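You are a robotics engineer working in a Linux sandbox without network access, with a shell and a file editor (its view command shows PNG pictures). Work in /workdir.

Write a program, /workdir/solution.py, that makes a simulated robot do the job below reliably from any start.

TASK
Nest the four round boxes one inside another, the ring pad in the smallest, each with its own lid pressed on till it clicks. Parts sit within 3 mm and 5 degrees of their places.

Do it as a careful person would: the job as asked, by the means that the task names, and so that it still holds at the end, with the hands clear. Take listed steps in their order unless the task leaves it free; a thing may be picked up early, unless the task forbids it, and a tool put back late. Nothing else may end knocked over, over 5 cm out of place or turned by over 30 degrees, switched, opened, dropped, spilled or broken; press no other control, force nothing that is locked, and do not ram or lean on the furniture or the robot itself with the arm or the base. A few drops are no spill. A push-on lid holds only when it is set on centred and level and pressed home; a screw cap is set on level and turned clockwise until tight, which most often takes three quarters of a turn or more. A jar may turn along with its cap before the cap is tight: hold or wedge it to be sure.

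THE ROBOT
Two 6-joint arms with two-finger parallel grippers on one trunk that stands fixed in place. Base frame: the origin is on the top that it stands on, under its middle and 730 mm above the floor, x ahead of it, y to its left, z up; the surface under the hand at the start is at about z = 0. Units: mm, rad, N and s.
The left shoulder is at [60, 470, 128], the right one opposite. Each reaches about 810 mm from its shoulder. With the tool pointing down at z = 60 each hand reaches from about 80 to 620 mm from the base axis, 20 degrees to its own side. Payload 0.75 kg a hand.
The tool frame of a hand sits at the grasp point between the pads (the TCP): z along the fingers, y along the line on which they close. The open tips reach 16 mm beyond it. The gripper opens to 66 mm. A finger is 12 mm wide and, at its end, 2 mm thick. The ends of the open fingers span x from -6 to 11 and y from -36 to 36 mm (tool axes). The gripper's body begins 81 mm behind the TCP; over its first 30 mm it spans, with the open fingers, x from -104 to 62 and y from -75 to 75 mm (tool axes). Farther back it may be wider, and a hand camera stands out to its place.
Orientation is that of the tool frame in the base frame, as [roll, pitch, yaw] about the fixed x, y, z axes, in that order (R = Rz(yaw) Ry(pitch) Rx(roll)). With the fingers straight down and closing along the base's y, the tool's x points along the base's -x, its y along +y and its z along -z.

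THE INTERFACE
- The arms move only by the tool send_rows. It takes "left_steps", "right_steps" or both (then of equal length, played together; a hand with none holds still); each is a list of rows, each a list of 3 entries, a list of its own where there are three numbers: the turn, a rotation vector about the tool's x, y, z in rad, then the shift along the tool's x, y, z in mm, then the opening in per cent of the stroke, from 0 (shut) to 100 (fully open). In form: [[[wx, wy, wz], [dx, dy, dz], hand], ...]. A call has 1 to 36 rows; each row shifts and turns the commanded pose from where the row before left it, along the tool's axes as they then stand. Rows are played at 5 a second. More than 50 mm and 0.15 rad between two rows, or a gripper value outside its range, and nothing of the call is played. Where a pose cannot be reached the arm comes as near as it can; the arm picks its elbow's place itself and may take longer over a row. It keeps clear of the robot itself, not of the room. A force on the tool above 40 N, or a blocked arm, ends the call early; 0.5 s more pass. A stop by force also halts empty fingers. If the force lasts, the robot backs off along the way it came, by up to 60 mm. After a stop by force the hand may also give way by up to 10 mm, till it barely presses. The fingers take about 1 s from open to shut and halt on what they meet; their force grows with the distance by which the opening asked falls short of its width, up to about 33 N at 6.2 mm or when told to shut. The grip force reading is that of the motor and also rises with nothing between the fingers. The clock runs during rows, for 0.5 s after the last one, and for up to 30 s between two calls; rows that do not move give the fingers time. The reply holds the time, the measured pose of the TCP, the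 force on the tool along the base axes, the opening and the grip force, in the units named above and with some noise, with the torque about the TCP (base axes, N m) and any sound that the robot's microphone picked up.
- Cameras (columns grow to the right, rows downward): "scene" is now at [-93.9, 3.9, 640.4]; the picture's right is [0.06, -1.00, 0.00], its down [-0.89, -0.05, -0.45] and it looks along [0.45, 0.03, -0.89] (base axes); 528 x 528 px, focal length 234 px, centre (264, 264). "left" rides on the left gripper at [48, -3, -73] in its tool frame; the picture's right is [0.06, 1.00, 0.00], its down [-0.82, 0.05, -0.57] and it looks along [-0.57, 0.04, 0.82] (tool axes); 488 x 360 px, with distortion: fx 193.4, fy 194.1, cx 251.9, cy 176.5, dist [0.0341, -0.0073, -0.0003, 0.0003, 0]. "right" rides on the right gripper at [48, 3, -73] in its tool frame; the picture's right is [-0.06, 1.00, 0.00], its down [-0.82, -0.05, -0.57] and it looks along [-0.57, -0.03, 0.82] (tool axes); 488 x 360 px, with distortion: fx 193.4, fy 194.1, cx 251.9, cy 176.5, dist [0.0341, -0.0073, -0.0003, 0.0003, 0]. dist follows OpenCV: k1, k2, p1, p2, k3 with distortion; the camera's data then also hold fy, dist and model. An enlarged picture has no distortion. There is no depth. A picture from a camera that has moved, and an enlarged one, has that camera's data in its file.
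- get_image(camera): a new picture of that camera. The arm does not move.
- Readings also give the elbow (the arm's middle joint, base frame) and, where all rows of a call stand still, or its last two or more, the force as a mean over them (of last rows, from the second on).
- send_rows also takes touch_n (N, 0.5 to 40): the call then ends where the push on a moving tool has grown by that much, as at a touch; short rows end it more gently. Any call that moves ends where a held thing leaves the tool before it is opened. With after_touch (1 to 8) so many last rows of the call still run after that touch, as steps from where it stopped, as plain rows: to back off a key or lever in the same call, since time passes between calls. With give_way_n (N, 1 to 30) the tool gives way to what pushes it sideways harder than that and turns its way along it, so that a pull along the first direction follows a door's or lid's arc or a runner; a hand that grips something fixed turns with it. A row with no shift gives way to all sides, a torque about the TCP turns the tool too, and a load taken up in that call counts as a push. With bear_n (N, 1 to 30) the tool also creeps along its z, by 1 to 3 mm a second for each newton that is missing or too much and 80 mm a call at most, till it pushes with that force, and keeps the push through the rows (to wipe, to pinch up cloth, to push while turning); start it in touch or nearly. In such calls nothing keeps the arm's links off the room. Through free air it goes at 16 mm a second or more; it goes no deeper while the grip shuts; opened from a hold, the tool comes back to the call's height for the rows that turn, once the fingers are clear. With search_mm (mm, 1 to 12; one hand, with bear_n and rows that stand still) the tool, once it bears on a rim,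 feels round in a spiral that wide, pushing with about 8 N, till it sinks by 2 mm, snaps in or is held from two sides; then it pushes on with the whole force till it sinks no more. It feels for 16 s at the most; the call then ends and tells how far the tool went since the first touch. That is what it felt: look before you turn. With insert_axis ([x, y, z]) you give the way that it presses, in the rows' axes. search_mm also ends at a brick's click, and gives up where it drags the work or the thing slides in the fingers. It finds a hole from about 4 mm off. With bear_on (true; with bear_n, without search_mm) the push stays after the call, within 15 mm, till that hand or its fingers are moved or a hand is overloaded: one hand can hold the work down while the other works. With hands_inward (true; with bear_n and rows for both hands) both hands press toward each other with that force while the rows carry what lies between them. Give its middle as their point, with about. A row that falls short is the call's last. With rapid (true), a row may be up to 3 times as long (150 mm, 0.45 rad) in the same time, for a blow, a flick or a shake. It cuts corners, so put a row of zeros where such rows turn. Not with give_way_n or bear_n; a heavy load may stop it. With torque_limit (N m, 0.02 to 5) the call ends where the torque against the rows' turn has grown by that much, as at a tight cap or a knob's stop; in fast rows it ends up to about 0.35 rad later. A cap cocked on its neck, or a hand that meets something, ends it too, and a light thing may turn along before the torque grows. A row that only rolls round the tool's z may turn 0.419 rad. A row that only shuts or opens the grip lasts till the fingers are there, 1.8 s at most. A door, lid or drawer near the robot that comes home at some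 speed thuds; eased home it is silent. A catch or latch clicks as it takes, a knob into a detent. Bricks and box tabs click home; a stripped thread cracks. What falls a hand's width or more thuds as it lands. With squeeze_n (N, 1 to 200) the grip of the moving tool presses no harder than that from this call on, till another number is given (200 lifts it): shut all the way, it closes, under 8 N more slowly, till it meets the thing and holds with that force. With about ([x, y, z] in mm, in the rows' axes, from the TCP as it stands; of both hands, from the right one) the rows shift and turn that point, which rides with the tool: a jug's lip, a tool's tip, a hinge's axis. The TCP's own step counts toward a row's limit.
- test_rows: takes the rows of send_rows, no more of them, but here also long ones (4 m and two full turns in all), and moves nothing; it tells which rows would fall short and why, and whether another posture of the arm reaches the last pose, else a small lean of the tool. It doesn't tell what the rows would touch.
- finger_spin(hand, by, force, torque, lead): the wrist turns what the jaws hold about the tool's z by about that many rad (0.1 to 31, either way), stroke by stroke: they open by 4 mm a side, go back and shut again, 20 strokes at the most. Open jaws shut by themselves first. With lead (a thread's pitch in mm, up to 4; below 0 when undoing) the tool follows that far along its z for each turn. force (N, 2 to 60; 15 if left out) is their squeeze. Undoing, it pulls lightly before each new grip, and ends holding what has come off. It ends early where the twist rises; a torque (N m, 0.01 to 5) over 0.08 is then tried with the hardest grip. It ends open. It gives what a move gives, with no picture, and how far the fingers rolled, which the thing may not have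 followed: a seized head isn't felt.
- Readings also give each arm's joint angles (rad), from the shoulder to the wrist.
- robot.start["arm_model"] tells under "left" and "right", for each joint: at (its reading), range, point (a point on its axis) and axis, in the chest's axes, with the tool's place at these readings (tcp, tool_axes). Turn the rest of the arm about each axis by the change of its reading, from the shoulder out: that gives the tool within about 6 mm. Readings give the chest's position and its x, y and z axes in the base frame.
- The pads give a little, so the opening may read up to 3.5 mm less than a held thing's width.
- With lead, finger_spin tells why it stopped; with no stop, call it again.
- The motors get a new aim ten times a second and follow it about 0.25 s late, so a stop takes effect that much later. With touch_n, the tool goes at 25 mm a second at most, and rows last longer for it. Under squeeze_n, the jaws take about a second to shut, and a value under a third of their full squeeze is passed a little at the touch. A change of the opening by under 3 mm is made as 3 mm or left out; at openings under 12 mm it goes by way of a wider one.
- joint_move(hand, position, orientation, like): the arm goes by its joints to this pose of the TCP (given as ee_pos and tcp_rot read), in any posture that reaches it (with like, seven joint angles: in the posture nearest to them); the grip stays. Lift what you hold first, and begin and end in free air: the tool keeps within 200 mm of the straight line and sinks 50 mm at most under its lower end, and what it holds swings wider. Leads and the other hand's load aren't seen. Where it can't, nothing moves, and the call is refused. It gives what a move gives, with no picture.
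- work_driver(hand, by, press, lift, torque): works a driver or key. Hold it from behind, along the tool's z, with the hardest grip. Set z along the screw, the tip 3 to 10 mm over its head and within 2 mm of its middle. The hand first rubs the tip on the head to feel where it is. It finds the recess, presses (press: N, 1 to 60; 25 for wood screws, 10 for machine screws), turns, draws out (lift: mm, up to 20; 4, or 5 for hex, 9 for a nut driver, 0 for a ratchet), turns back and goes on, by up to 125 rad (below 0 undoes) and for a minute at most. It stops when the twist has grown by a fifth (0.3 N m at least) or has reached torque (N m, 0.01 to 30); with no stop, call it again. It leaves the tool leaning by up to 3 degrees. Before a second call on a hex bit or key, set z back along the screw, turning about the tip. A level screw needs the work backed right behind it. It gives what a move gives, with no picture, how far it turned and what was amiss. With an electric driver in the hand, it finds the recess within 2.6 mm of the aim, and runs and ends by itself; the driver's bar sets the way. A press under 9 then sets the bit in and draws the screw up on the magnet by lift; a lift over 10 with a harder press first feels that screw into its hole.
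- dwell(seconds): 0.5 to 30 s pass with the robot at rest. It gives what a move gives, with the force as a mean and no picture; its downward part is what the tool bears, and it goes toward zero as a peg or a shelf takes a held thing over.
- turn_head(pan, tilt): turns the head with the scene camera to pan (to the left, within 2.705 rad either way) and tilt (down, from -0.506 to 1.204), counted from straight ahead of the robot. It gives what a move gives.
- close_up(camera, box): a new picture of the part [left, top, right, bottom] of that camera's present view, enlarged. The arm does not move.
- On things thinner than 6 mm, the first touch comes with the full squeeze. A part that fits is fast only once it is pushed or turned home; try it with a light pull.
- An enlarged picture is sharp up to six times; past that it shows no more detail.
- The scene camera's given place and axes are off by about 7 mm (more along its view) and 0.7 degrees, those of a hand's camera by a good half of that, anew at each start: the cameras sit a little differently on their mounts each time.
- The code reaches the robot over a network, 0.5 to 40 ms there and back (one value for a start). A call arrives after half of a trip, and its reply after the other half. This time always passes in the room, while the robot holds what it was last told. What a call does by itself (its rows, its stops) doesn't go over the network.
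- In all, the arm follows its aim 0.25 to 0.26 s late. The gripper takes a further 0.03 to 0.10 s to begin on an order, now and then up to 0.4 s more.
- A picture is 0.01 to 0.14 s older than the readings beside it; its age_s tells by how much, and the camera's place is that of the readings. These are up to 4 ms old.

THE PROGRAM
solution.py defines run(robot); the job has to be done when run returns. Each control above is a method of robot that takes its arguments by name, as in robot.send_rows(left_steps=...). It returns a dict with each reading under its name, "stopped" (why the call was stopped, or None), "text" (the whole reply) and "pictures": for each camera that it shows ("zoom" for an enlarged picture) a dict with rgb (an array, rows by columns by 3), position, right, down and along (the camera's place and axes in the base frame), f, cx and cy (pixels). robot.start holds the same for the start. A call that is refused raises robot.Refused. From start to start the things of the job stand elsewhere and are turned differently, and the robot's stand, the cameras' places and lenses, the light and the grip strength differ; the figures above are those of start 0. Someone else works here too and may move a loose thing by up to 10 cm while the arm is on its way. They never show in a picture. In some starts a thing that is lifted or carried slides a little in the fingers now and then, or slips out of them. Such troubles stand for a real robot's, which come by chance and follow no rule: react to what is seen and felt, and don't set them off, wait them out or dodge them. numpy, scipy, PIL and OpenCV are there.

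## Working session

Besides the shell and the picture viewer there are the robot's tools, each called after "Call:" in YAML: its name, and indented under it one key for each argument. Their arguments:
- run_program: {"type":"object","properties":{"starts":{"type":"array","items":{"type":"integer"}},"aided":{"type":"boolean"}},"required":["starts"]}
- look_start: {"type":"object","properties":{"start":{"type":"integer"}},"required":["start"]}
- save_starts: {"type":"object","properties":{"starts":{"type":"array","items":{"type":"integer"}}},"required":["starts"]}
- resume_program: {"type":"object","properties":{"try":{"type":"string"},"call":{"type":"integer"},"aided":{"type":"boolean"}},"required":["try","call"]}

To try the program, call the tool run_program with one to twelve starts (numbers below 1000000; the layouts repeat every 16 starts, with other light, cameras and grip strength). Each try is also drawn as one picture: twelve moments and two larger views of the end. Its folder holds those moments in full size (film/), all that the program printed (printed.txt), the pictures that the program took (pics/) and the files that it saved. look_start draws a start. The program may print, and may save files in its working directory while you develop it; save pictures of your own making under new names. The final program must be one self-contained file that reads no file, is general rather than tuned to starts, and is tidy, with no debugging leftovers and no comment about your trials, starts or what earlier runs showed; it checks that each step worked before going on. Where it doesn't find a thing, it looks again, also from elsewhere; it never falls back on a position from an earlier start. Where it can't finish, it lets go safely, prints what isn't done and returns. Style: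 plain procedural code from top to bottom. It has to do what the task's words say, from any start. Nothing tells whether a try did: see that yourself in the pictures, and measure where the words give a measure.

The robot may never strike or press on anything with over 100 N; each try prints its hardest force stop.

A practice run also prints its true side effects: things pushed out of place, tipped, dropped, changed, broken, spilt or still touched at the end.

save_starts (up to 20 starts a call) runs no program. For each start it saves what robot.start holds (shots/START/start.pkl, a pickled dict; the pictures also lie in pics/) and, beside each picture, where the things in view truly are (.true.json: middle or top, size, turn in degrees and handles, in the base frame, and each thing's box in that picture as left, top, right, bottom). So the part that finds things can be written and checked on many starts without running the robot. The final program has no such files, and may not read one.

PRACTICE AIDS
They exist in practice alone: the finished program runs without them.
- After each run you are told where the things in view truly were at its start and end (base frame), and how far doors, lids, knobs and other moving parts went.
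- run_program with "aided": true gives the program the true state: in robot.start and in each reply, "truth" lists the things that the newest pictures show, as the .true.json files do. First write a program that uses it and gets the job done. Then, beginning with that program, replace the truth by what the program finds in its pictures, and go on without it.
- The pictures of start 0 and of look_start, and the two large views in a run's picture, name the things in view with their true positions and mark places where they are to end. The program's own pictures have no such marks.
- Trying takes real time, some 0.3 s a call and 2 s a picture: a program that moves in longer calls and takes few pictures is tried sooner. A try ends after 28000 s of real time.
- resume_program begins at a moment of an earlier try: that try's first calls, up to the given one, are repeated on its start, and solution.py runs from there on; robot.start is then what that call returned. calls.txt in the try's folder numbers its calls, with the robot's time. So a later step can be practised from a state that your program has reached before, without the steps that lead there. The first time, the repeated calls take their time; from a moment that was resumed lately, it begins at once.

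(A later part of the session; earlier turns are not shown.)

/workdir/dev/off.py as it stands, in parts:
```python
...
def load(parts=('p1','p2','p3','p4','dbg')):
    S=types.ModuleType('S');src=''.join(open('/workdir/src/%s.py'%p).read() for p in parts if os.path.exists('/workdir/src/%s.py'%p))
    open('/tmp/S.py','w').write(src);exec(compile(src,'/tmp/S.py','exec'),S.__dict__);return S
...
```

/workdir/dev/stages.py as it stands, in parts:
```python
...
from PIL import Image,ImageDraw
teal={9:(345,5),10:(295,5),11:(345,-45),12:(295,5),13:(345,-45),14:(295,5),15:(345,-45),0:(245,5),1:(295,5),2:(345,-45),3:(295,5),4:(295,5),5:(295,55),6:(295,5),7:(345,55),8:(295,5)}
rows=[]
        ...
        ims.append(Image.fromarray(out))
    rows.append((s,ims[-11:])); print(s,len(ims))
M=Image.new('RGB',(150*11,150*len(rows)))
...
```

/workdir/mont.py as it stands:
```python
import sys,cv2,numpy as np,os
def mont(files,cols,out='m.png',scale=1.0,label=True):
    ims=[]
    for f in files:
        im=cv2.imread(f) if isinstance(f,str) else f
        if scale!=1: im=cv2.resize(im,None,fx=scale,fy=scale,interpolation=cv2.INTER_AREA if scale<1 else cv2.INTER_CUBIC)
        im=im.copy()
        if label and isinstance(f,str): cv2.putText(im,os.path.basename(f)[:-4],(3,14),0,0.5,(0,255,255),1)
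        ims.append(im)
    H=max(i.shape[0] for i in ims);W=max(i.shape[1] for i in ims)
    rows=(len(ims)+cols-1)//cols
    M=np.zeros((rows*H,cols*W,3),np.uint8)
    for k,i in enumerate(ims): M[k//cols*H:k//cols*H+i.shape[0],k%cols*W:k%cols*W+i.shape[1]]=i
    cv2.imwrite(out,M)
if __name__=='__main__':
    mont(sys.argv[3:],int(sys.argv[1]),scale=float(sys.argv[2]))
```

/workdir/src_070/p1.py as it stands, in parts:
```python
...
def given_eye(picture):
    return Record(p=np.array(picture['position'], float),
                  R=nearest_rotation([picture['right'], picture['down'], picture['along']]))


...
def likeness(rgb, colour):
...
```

View /tmp/m.png

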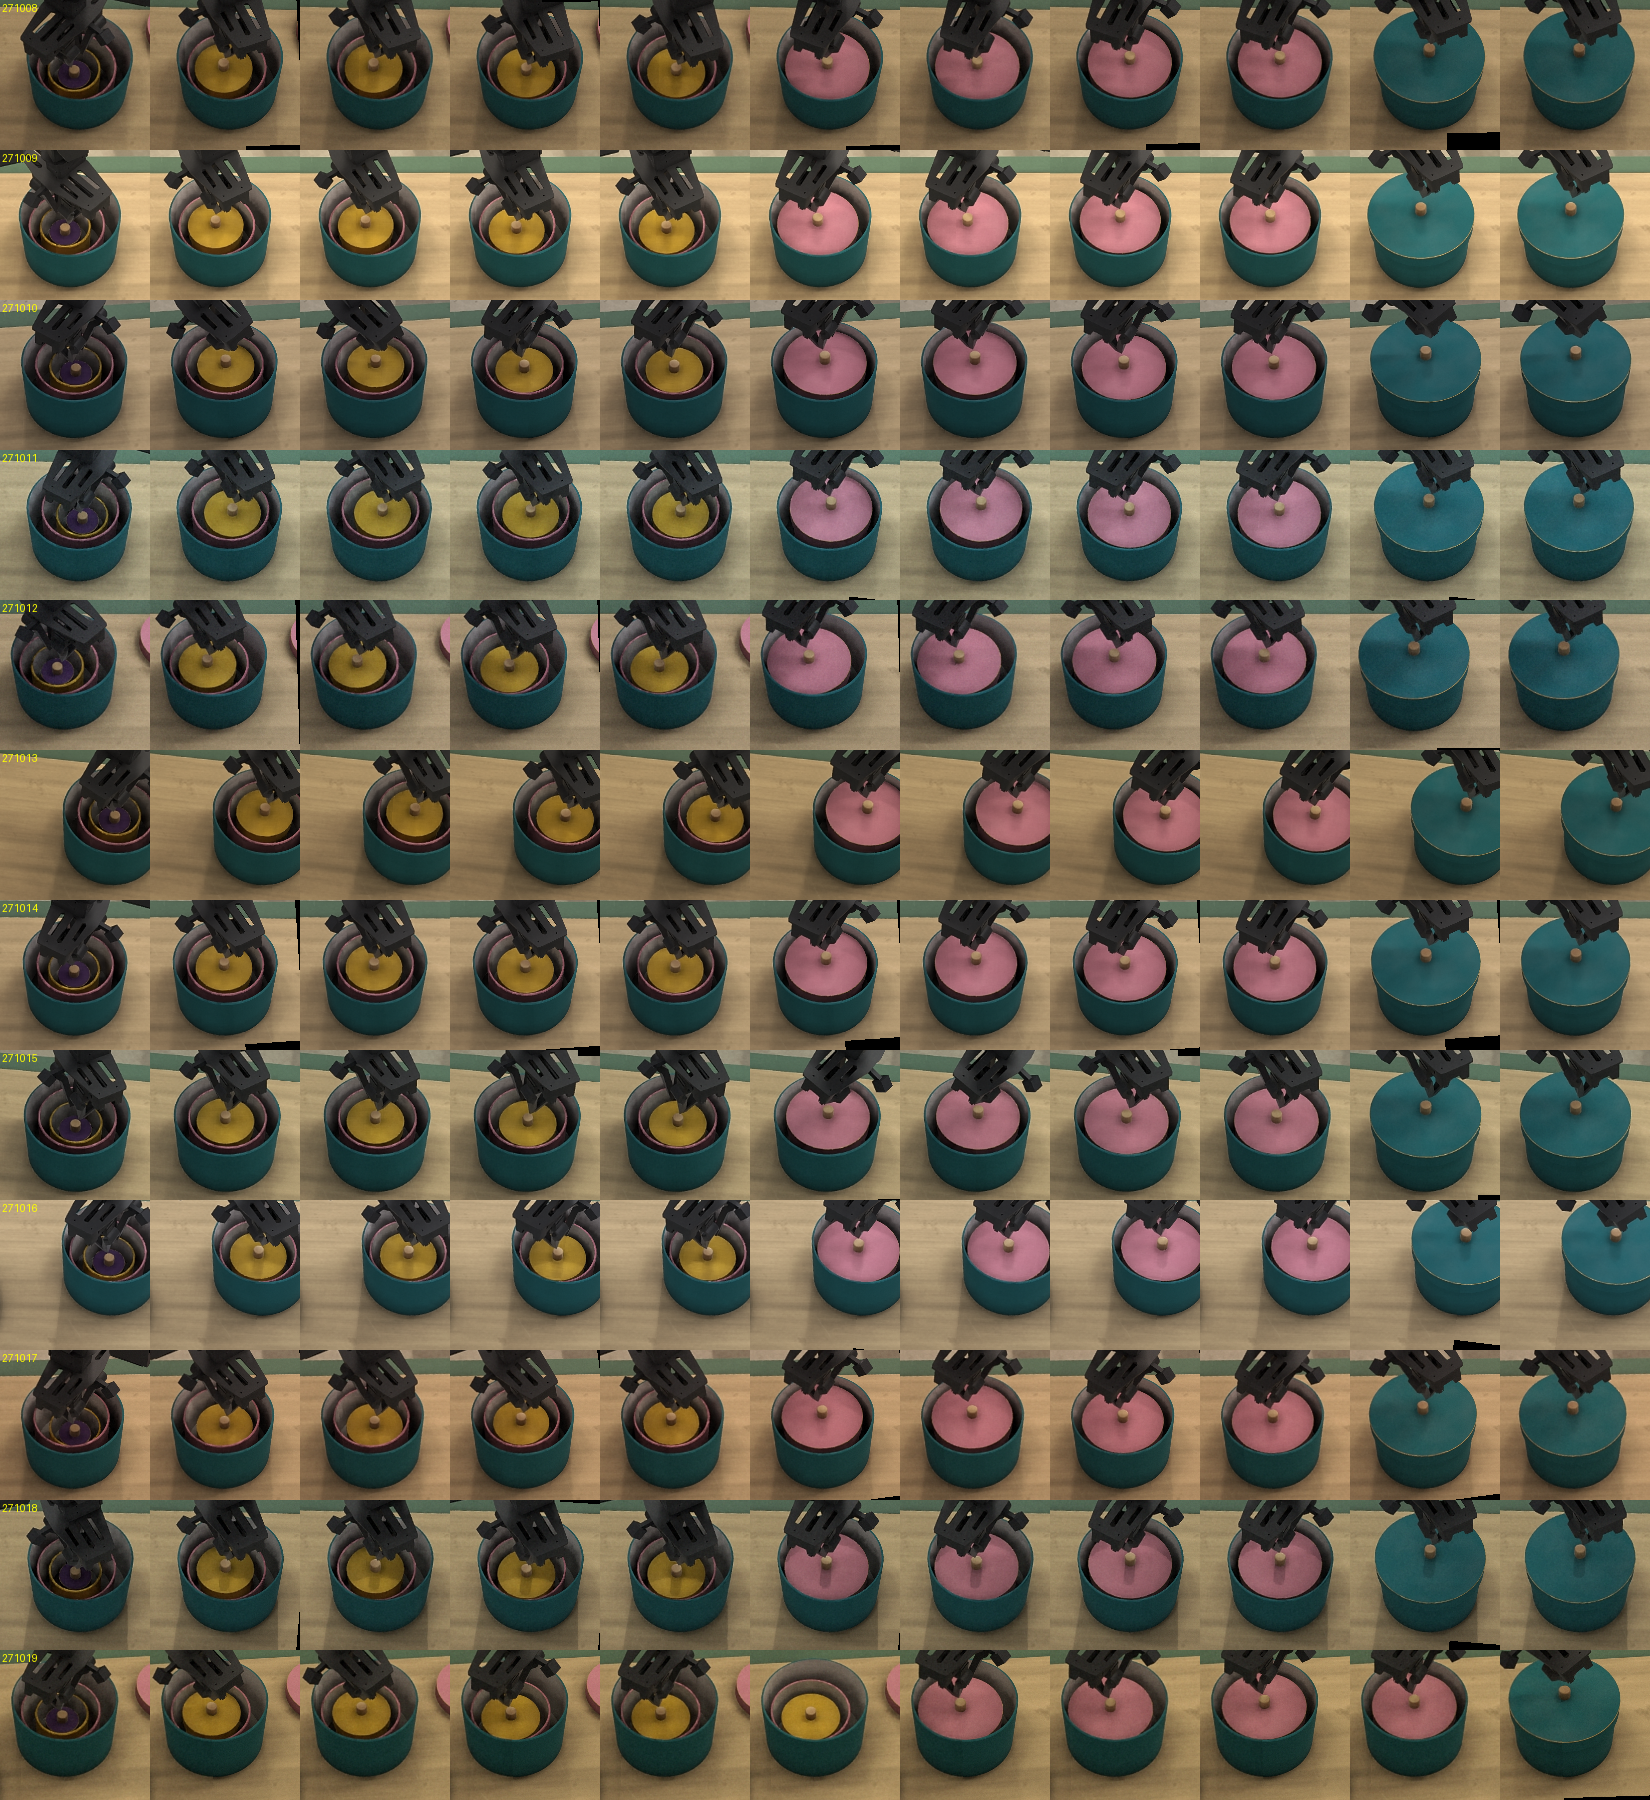

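View /workdir/runs/070_start271019/film.png

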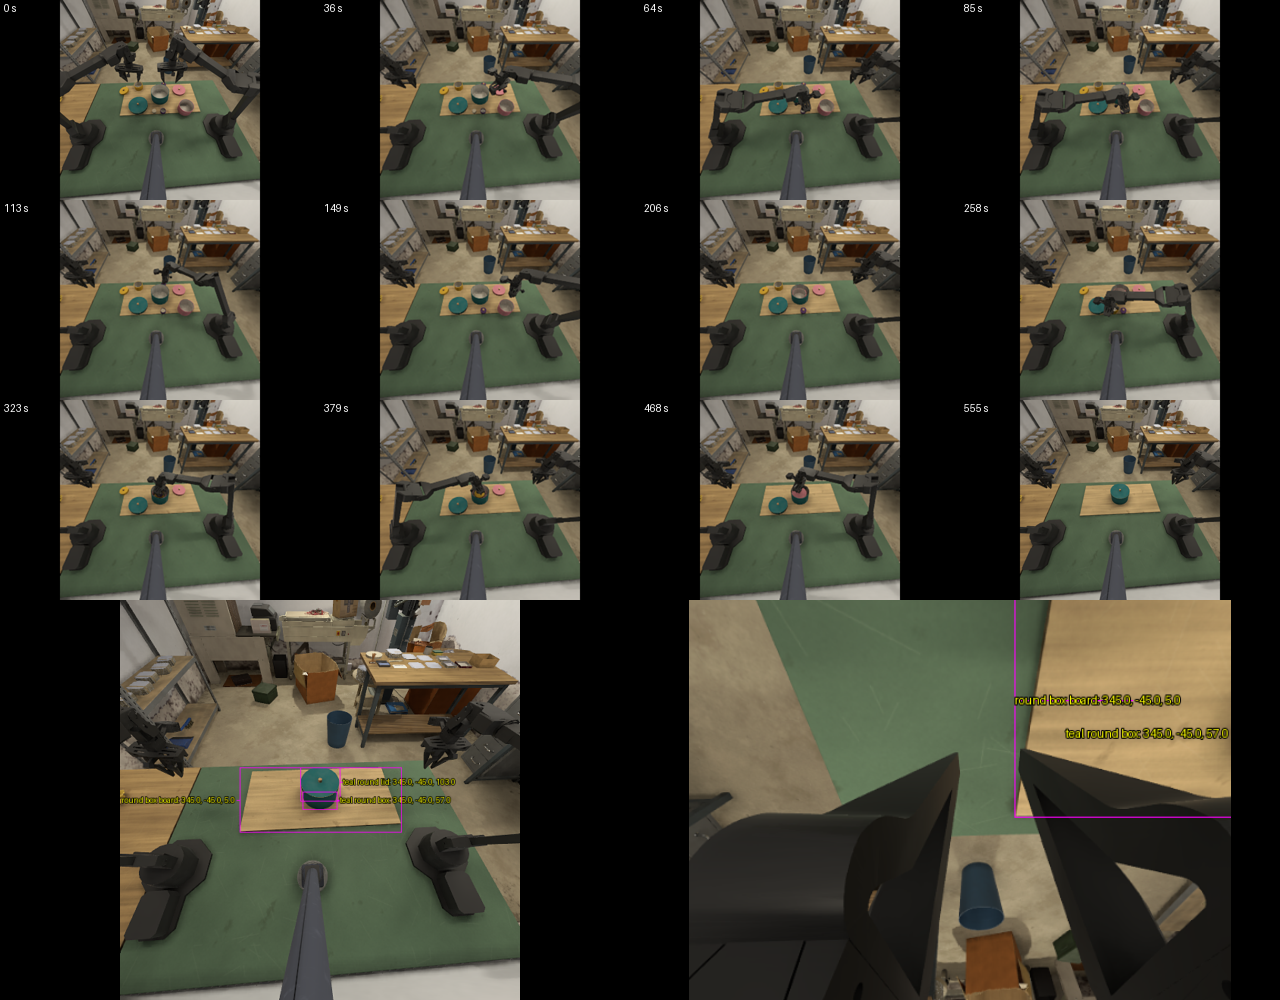

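Call:
run_program:
  starts: [648012,648013,648014,648015,648016,648017,648018,648019,648020,648021,648022,648023]

```text
start 648012: the program ran to its end; ended at 501 s after 338 calls; force stops 0; side effects: none; picture: runs/071_start648012/film.png
truly, at the start (base frame, mm): pink round box middle [171.0, -289.0, 45.0], turned -91.0 degrees; yellow round box middle [438.0, 137.0, 34.0], turned -176.0 degrees; purple round box middle [155.0, -62.0, 22.0], turned -47.0 degrees; ring pad middle [170.0, 110.0, 20.0], turned -90.0 degrees; teal round lid middle [220.0, 304.0, 28.0], turned 39.0 degrees; pink round lid middle [430.0, -297.0, 24.0], turned 83.0 degrees; yellow round lid middle [450.0, 303.0, 23.0], turned 23.0 degrees; purple round lid middle [460.0, 38.0, 22.0], turned -144.0 degrees; teal round box middle [295.0, 5.0, 57.0], turned -90.0 degrees; round box board middle [295.0, 5.0, 5.0], turned 90.0 degrees
truly, at the end (base frame, mm): teal round lid middle [296.0, 5.0, 103.0], turned 21.0 degrees

start 648013: the program ran to its end; ended at 592 s after 374 calls; force stops 0; side effects: none; picture: runs/071_start648013/film.png
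truly, at the start (base frame, mm): pink round box middle [248.0, -228.0, 45.0], turned -13.0 degrees; yellow round box middle [384.0, 109.0, 34.0], turned -10.0 degrees; purple round box middle [214.0, -15.0, 22.0], turned 147.0 degrees; ring pad middle [220.0, 60.0, 20.0], turned -90.0 degrees; teal round lid middle [268.0, 269.0, 28.0], turned 11.0 degrees; pink round lid middle [453.0, -368.0, 25.0], turned 51.0 degrees; yellow round lid middle [471.0, 248.0, 25.0], turned -64.0 degrees; purple round lid middle [478.0, -80.0, 23.0], turned 81.0 degrees; teal round box middle [345.0, -45.0, 57.0], turned -90.0 degrees; round box board middle [345.0, -45.0, 5.0], turned 90.0 degrees
truly, at the end (base frame, mm): teal round lid middle [345.0, -45.0, 103.0], turned -6.0 degrees; teal round box middle [345.0, -45.0, 57.0], turned -90.0 degrees

start 648014: the program ran to its end; ended at 491 s after 333 calls; force stops 0; side effects: none; picture: runs/071_start648014/film.png
truly, at the start (base frame, mm): pink round box middle [127.0, -276.0, 44.0], turned 149.0 degrees; yellow round box middle [439.0, 66.0, 34.0], turned -23.0 degrees; purple round box middle [183.0, -140.0, 22.0], turned -117.0 degrees; ring pad middle [145.0, -15.0, 20.0], turned -153.0 degrees; teal round lid middle [217.0, 234.0, 28.0], turned -78.0 degrees; pink round lid middle [378.0, -177.0, 26.0], turned 97.0 degrees; yellow round lid middle [435.0, 235.0, 25.0], turned 123.0 degrees; purple round lid middle [260.0, -201.0, 23.0], turned 98.0 degrees; teal round box middle [295.0, 5.0, 57.0], turned -90.0 degrees; round box board middle [295.0, 5.0, 5.0], turned 90.0 degrees
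truly, at the end (base frame, mm): teal round lid middle [295.0, 6.0, 103.0], turned -89.0 degrees

start 648015: the program ran to its end; ended at 541 s after 347 calls; force stops 0; side effects: none; picture: runs/071_start648015/film.png
truly, at the start (base frame, mm): pink round box middle [182.0, -294.0, 45.0], turned -43.0 degrees; yellow round box middle [510.0, 117.0, 33.0], turned 24.0 degrees; purple round box middle [216.0, -152.0, 22.0], turned 16.0 degrees; ring pad middle [249.0, 67.0, 20.0], turned 167.0 degrees; teal round lid middle [283.0, 190.0, 28.0], turned -90.0 degrees; pink round lid middle [400.0, -295.0, 26.0], turned -5.0 degrees; yellow round lid middle [445.0, 230.0, 25.0], turned -90.0 degrees; purple round lid middle [480.0, -127.0, 23.0], turned -44.0 degrees; teal round box middle [345.0, -45.0, 57.0], turned -90.0 degrees; round box board middle [345.0, -45.0, 5.0], turned 90.0 degrees
truly, at the end (base frame, mm): teal round lid middle [344.0, -44.0, 103.0], turned -104.0 degrees; teal round box middle [344.0, -44.0, 57.0], turned -90.0 degrees; round box board middle [345.0, -45.0, 5.0], turned 90.0 degrees

start 648016: the program ran to its end; ended at 541 s after 350 calls; force stops 0; side effects: none; picture: runs/071_start648016/film.png
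truly, at the start (base frame, mm): pink round box middle [151.0, -274.0, 45.0], turned 16.0 degrees; yellow round box middle [401.0, 136.0, 34.0], turned -106.0 degrees; purple round box middle [118.0, -97.0, 22.0], turned 144.0 degrees; ring pad middle [100.0, -25.0, 20.0], turned -48.0 degrees; teal round lid middle [177.0, 292.0, 28.0], turned -169.0 degrees; pink round lid middle [354.0, -170.0, 26.0], turned 98.0 degrees; yellow round lid middle [348.0, 330.0, 25.0], turned 98.0 degrees; purple round lid middle [402.0, 10.0, 23.0], turned -98.0 degrees; teal round box middle [245.0, 5.0, 57.0], turned -90.0 degrees; round box board middle [245.0, 5.0, 5.0], turned 90.0 degrees
truly, at the end (base frame, mm): teal round lid middle [246.0, 4.0, 103.0], turned 179.0 degrees
Setback: the grey pad is not where it should be

start 648017: the program ran to its end; ended at 553 s after 367 calls; force stops 0; side effects: none; picture: runs/071_start648017/film.png
truly, at the start (base frame, mm): pink round box middle [147.0, -266.0, 45.0], turned -121.0 degrees; yellow round box middle [440.0, 147.0, 34.0], turned 15.0 degrees; purple round box middle [143.0, -8.0, 22.0], turned -97.0 degrees; ring pad middle [169.0, 77.0, 20.0], turned 113.0 degrees; teal round lid middle [223.0, 299.0, 28.0], turned 69.0 degrees; pink round lid middle [393.0, -229.0, 26.0], turned 81.0 degrees; yellow round lid middle [412.0, 284.0, 25.0], turned 29.0 degrees; purple round lid middle [446.0, -8.0, 23.0], turned 94.0 degrees; teal round box middle [295.0, 5.0, 57.0], turned -90.0 degrees; round box board middle [295.0, 5.0, 5.0], turned 90.0 degrees
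truly, at the end (base frame, mm): teal round lid middle [293.0, 5.0, 103.0], turned 53.0 degrees

start 648018: the program ran to its end; ended at 598 s after 373 calls; force stops 0; side effects: none; picture: runs/071_start648018/film.png
truly, at the start (base frame, mm): pink round box middle [249.0, -391.0, 43.0], turned 157.0 degrees; yellow round box middle [486.0, 102.0, 34.0], turned 10.0 degrees; purple round box middle [204.0, -128.0, 22.0], turned 159.0 degrees; ring pad middle [237.0, 45.0, 20.0], turned 89.0 degrees; teal round lid middle [289.0, 256.0, 28.0], turned -72.0 degrees; pink round lid middle [484.0, -298.0, 26.0], turned -35.0 degrees; yellow round lid middle [480.0, 264.0, 23.0], turned -47.0 degrees; purple round lid middle [306.0, -182.0, 23.0], turned -19.0 degrees; teal round box middle [345.0, -45.0, 57.0], turned -90.0 degrees; round box board middle [345.0, -45.0, 5.0], turned 90.0 degrees
truly, at the end (base frame, mm): teal round lid middle [346.0, -46.0, 103.0], turned -89.0 degrees; teal round box middle [346.0, -46.0, 57.0], turned -89.0 degrees; round box board middle [345.0, -45.0, 5.0], turned 90.0 degrees
Setback: the left arm was stopped: stopped in row 9 (left hand): the held thing left the tool; the commanded pose is now the measured one

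start 648019: the program ran to its end; ended at 509 s after 336 calls; force stops 0; side effects: none; picture: runs/071_start648019/film.png
truly, at the start (base frame, mm): pink round box middle [136.0, -297.0, 45.0], turned 104.0 degrees; yellow round box middle [459.0, 117.0, 33.0], turned 103.0 degrees; purple round box middle [196.0, -159.0, 22.0], turned -119.0 degrees; ring pad middle [183.0, 91.0, 20.0], turned 167.0 degrees; teal round lid middle [233.0, 240.0, 28.0], turned -90.0 degrees; pink round lid middle [400.0, -288.0, 26.0], turned 35.0 degrees; yellow round lid middle [429.0, 346.0, 21.0], turned 129.0 degrees; purple round lid middle [432.0, 8.0, 23.0], turned 28.0 degrees; teal round box middle [295.0, 5.0, 57.0], turned -90.0 degrees; round box board middle [295.0, 5.0, 5.0], turned 90.0 degrees
truly, at the end (base frame, mm): teal round lid middle [295.0, 6.0, 103.0], turned -100.0 degrees
Setback: the grey pad is not where it should be

start 648020: the program ran to its end; ended at 501 s after 335 calls; force stops 0; side effects: none; picture: runs/071_start648020/film.png
truly, at the start (base frame, mm): pink round box middle [173.0, -255.0, 45.0], turned 161.0 degrees; yellow round box middle [449.0, 114.0, 34.0], turned 92.0 degrees; purple round box middle [151.0, -38.0, 22.0], turned 177.0 degrees; ring pad middle [149.0, 58.0, 20.0], turned 69.0 degrees; teal round lid middle [233.0, 240.0, 28.0], turned -90.0 degrees; pink round lid middle [387.0, -182.0, 26.0], turned 103.0 degrees; yellow round lid middle [393.0, 354.0, 22.0], turned 113.0 degrees; purple round lid middle [366.0, -337.0, 20.0], turned -168.0 degrees; teal round box middle [295.0, 5.0, 57.0], turned -90.0 degrees; round box board middle [295.0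, 5.0, 5.0], turned 90.0 degrees
truly, at the end (base frame, mm): teal round lid middle [295.0, 6.0, 103.0], turned -100.0 degrees

start 648021: the program ran to its end; ended at 472 s after 321 calls; force stops 0; side effects: none; picture: runs/071_start648021/film.png
truly, at the start (base frame, mm): pink round box middle [170.0, -280.0, 45.0], turned -28.0 degrees; yellow round box middle [390.0, 170.0, 34.0], turned -90.0 degrees; purple round box middle [190.0, -120.0, 22.0], turned -90.0 degrees; ring pad middle [147.0, -23.0, 20.0], turned 41.0 degrees; teal round lid middle [219.0, 325.0, 28.0], turned 31.0 degrees; pink round lid middle [392.0, -256.0, 26.0], turned -48.0 degrees; yellow round lid middle [426.0, 288.0, 25.0], turned 28.0 degrees; purple round lid middle [405.0, -105.0, 23.0], turned -90.0 degrees; teal round box middle [295.0, 5.0, 57.0], turned -90.0 degrees; round box board middle [295.0, 5.0, 5.0], turned 90.0 degrees
truly, at the end (base frame, mm): teal round lid middle [296.0, 5.0, 103.0], turned 9.0 degrees

start 648022: the program ran to its end; ended at 607 s after 392 calls; force stops 0; side effects: none; picture: runs/071_start648022/film.png
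truly, at the start (base frame, mm): pink round box middle [184.0, -282.0, 45.0], turned 88.0 degrees; yellow round box middle [450.0, 141.0, 34.0], turned 77.0 degrees; purple round box middle [159.0, -158.0, 22.0], turned 40.0 degrees; ring pad middle [175.0, 23.0, 20.0], turned 5.0 degrees; teal round lid middle [223.0, 302.0, 28.0], turned -56.0 degrees; pink round lid middle [353.0, -273.0, 26.0], turned 5.0 degrees; yellow round lid middle [441.0, 296.0, 25.0], turned 149.0 degrees; purple round lid middle [435.0, -95.0, 23.0], turned 74.0 degrees; teal round box middle [295.0, 5.0, 57.0], turned -90.0 degrees; round box board middle [295.0, 5.0, 5.0], turned 90.0 degrees
truly, at the end (base frame, mm): teal round lid middle [295.0, 5.0, 103.0], turned -73.0 degrees
Setback: the right arm was stopped: stopped in row 9 (right hand): the held thing left the tool; the commanded pose is now the measured one

start 648023: the program ran to its end; ended at 590 s after 366 calls; force stops 0; side effects: none; picture: runs/071_start648023/film.png
truly, at the start (base frame, mm): pink round box middle [246.0, -269.0, 45.0], turned -157.0 degrees; yellow round box middle [479.0, 212.0, 34.0], turned -130.0 degrees; purple round box middle [206.0, 89.0, 22.0], turned 124.0 degrees; ring pad middle [230.0, -9.0, 20.0], turned 103.0 degrees; teal round lid middle [280.0, 344.0, 28.0], turned -42.0 degrees; pink round lid middle [432.0, -281.0, 25.0], turned 139.0 degrees; yellow round lid middle [486.0, 356.0, 23.0], turned -148.0 degrees; purple round lid middle [480.0, 79.0, 23.0], turned 104.0 degrees; teal round box middle [345.0, 55.0, 57.0], turned -90.0 degrees; round box board middle [345.0, 55.0, 5.0], turned 90.0 degrees
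truly, at the end (base frame, mm): teal round lid middle [346.0, 55.0, 103.0], turned -69.0 degrees; teal round box middle [346.0, 55.0, 57.0], turned -91.0 degrees; round box board middle [345.0, 55.0, 5.0], turned 90.0 degrees
Setback: the right arm was stopped: stopped in row 9 (right hand): the held thing left the tool; the commanded pose is now the measured one
```

```bash
cd /workdir; sed -i 's/5:(295,55)/5:(295,5)/; s/8:(295,5)}/8:(345,-45)}/; s/ims\[-11:\]/[ims[i] for i in np.linspace(1,len(ims)-1,11).round().astype(int)]/' dev/stages.py; python3 dev/stages.py 071 | tr '\n' ' '; cp /tmp/m.png /tmp/stages.png; cat dev/setbacks.py; grep -c . runs/07[01]*/printed.txt | grep -v ':0'
```

```text
648012 21 648013 24 648014 22 648015 21 648016 24 648017 24 648018 25 648019 23 648020 21 648021 22 648022 25 648023 24 """pictures just before each recovery of runs without a trace"""
import sys,glob,os,cv2,numpy as np
rows=[]
for g in sys.argv[1:]:
    d=glob.glob('/workdir/runs/'+g+'*')[0]
    C=[l.split() for l in open(d+'/calls.txt')]
    fs=sorted((f for f in glob.glob(d+'/pics/*.png') if int(os.path.basename(f).split('_')[0])>0),key=lambda f:int(os.path.basename(f).split('_')[0]))
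    ks=[i for i,c in enumerate(C) if c[3] in('close_up','get_image')];assert len(ks)==len(fs)
    jm=[i for i,c in enumerate(C) if c[3]=='joint_move' and float(c[1])>30 and i<len(C)-6]
    first=[i for i in jm if not any(0<i-j<=3 for j in jm)]
    for i in first:
        prev=[(k,f) for k,f in zip(ks,fs) if k<i][-4:];row=[]
        for k,f in prev:
            im=cv2.resize(cv2.imread(f),(366,270));cv2.putText(im,'%s call %s %ss'%(d[-6:],C[k][0],C[k][1]),(4,16),0,.5,(0,255,255),1);row.append(im)
        rows.append(np.hstack(row))
cv2.imwrite('/tmp/m.png',np.vstack(rows));print(len(rows))
runs/070_start271010/printed.txt:1
runs/070_start271019/printed.txt:1
runs/071_start648016/printed.txt:1
runs/071_start648018/printed.txt:1
runs/071_start648019/printed.txt:1
runs/071_start648022/printed.txt:1
runs/071_start648023/printed.txt:1
```

View /tmp/stages.png

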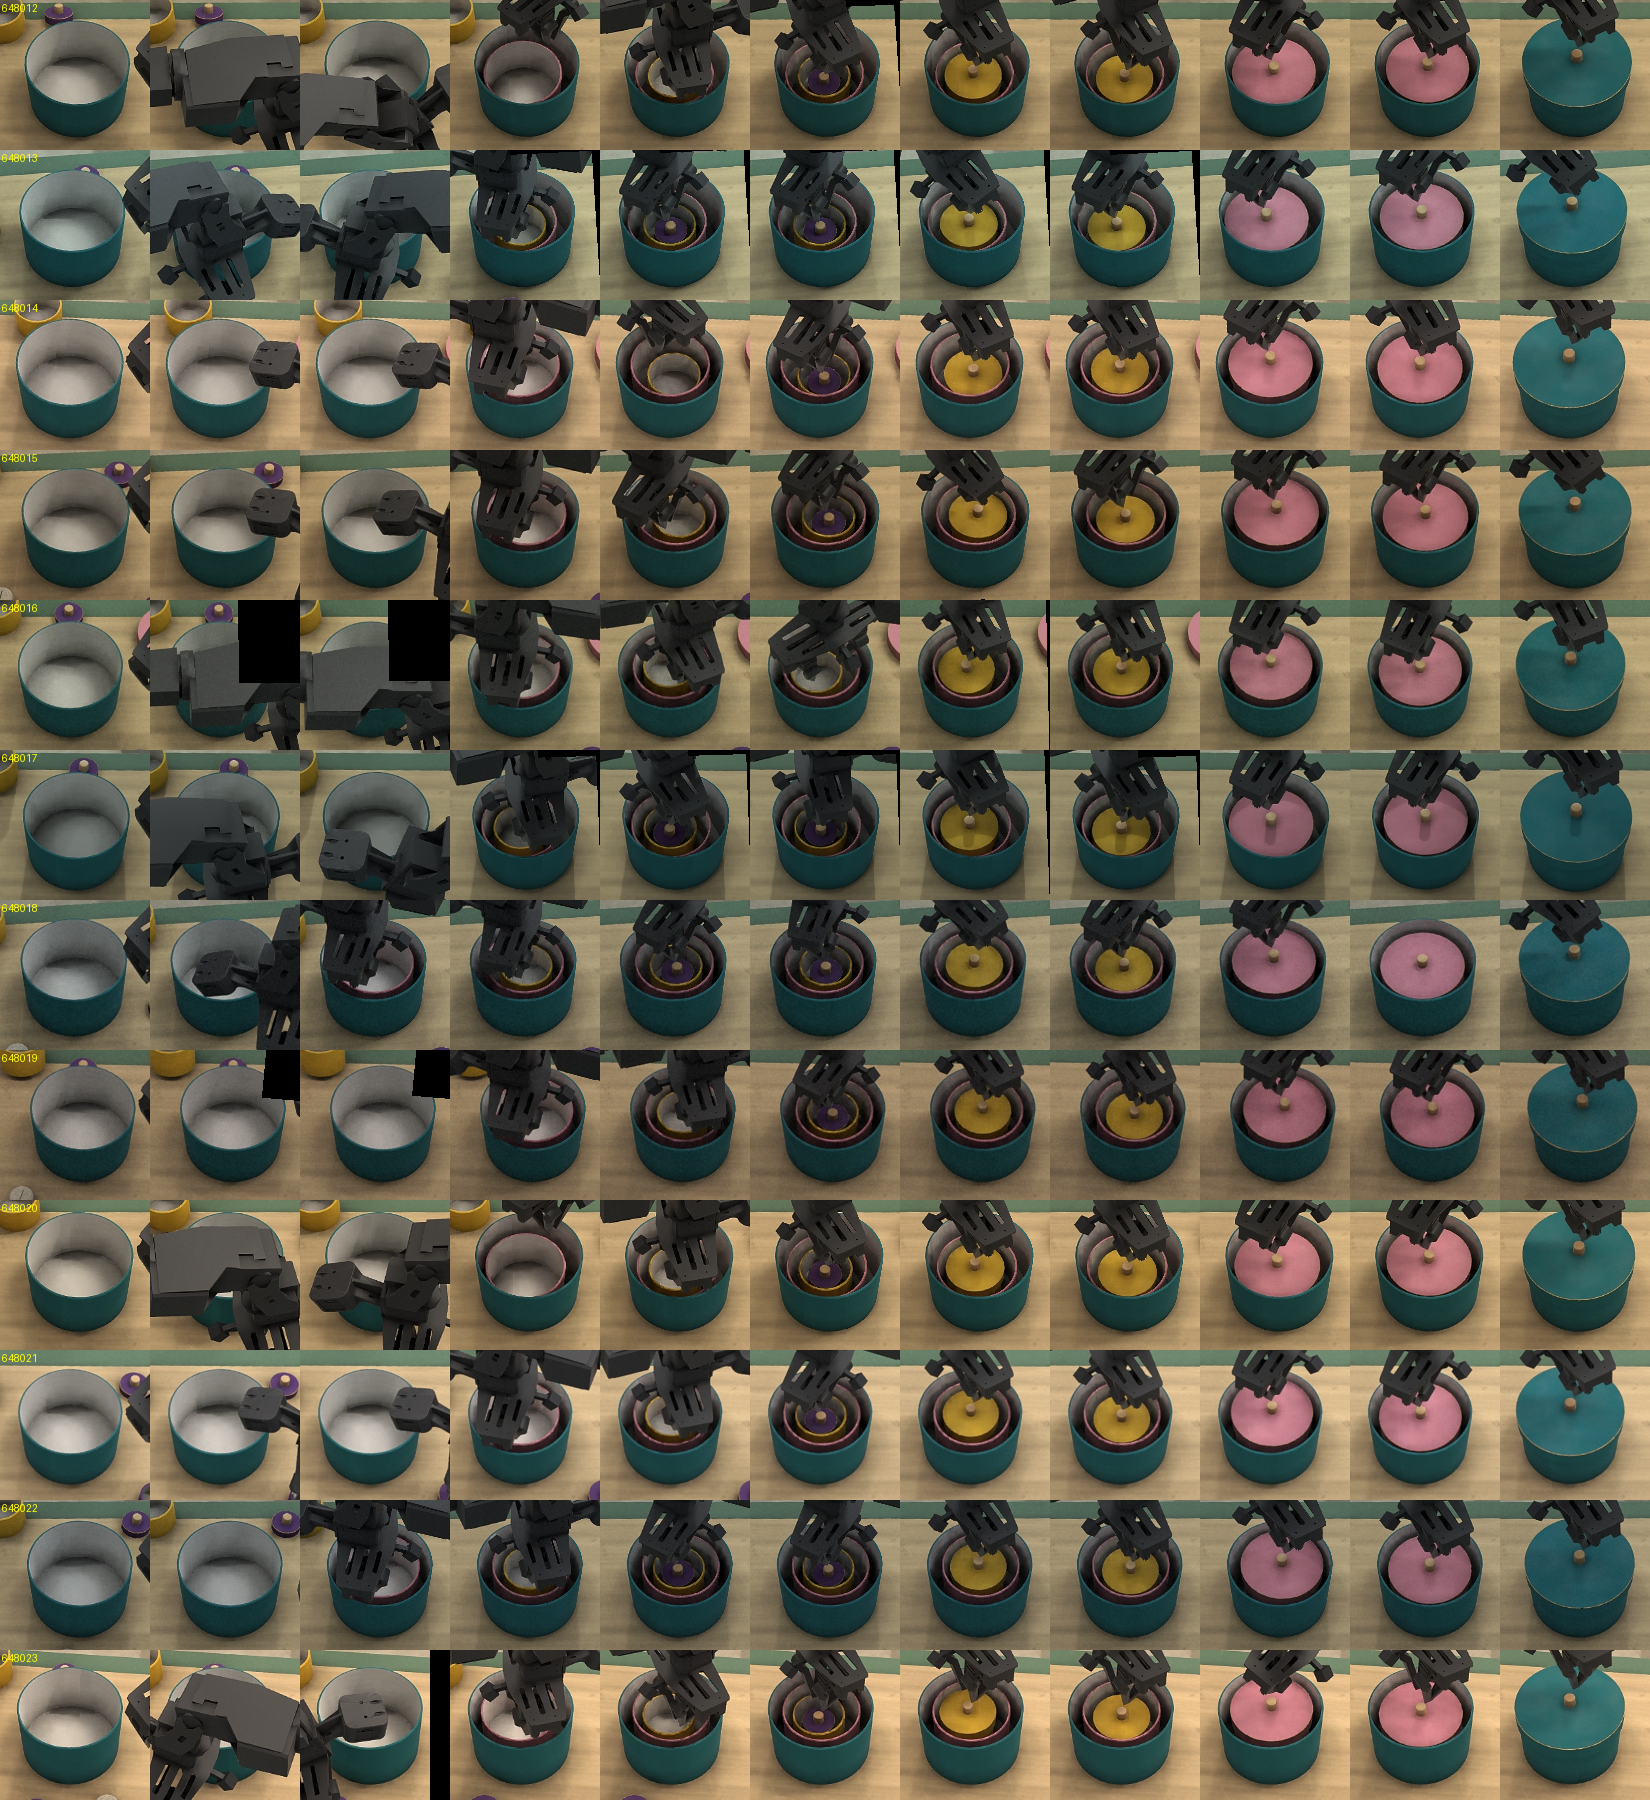

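```bash
cd /workdir; python3 dev/setbacks.py 070_start271010 071_start648016 071_start648019 070_start271019 071_start648018 071_start648022 071_start648023; cp /tmp/m.png /tmp/setb.png
cat > dev/pads.py <<'E'
"""for untraced runs: the hand's view of the filled purple box, and of the closed purple box in the yellow one"""
from off import *
S=load();cells=[]
for d in sorted(d for a in sys.argv[1:] for d in glob.glob('/workdir/runs/'+a+'_*')):
    fs=sorted(glob.glob(d+'/pics/*_zoom.png'),key=lambda f:int(os.path.basename(f).split('_')[0]))
    pad=nest=None
    for f in fs:
        j=json.load(open(f[:-4]+'.json'))
        if j['position'][2]>550: continue
        im=cv2.resize(cv2.imread(f),(244,180));rgb=im[:,:,::-1].astype(np.float32)
        pu=S.likeness(rgb,'purple')>.5
        if pu.sum()<300: continue
        m=np.zeros(pu.shape,np.uint8);n,lab,st,_=cv2.connectedComponentsWithStats(pu.astype(np.uint8));k=1+st[1:,4].argmax()
        cv2.fillConvexPoly(m,cv2.convexHull(cv2.findNonZero((lab==k).astype(np.uint8))),1)
        fill=(lab==k).sum()/m.sum()
        if fill<.5 and j['position'][2]>150 and (nest is None or not nest[1]): pad=im
        if fill>.55 and pad is not None: nest=(im,True) 
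    cv2.putText(pad,d[-6:],(4,16),0,.5,(0,255,255),1);cells.append(np.hstack([pad,nest[0]]))
cv2.imwrite('/tmp/m.png',np.vstack([np.hstack(cells[i:i+4]) for i in range(0,len(cells),4)]))
E
cd dev; python3 pads.py 070 071
```

```text
7
```

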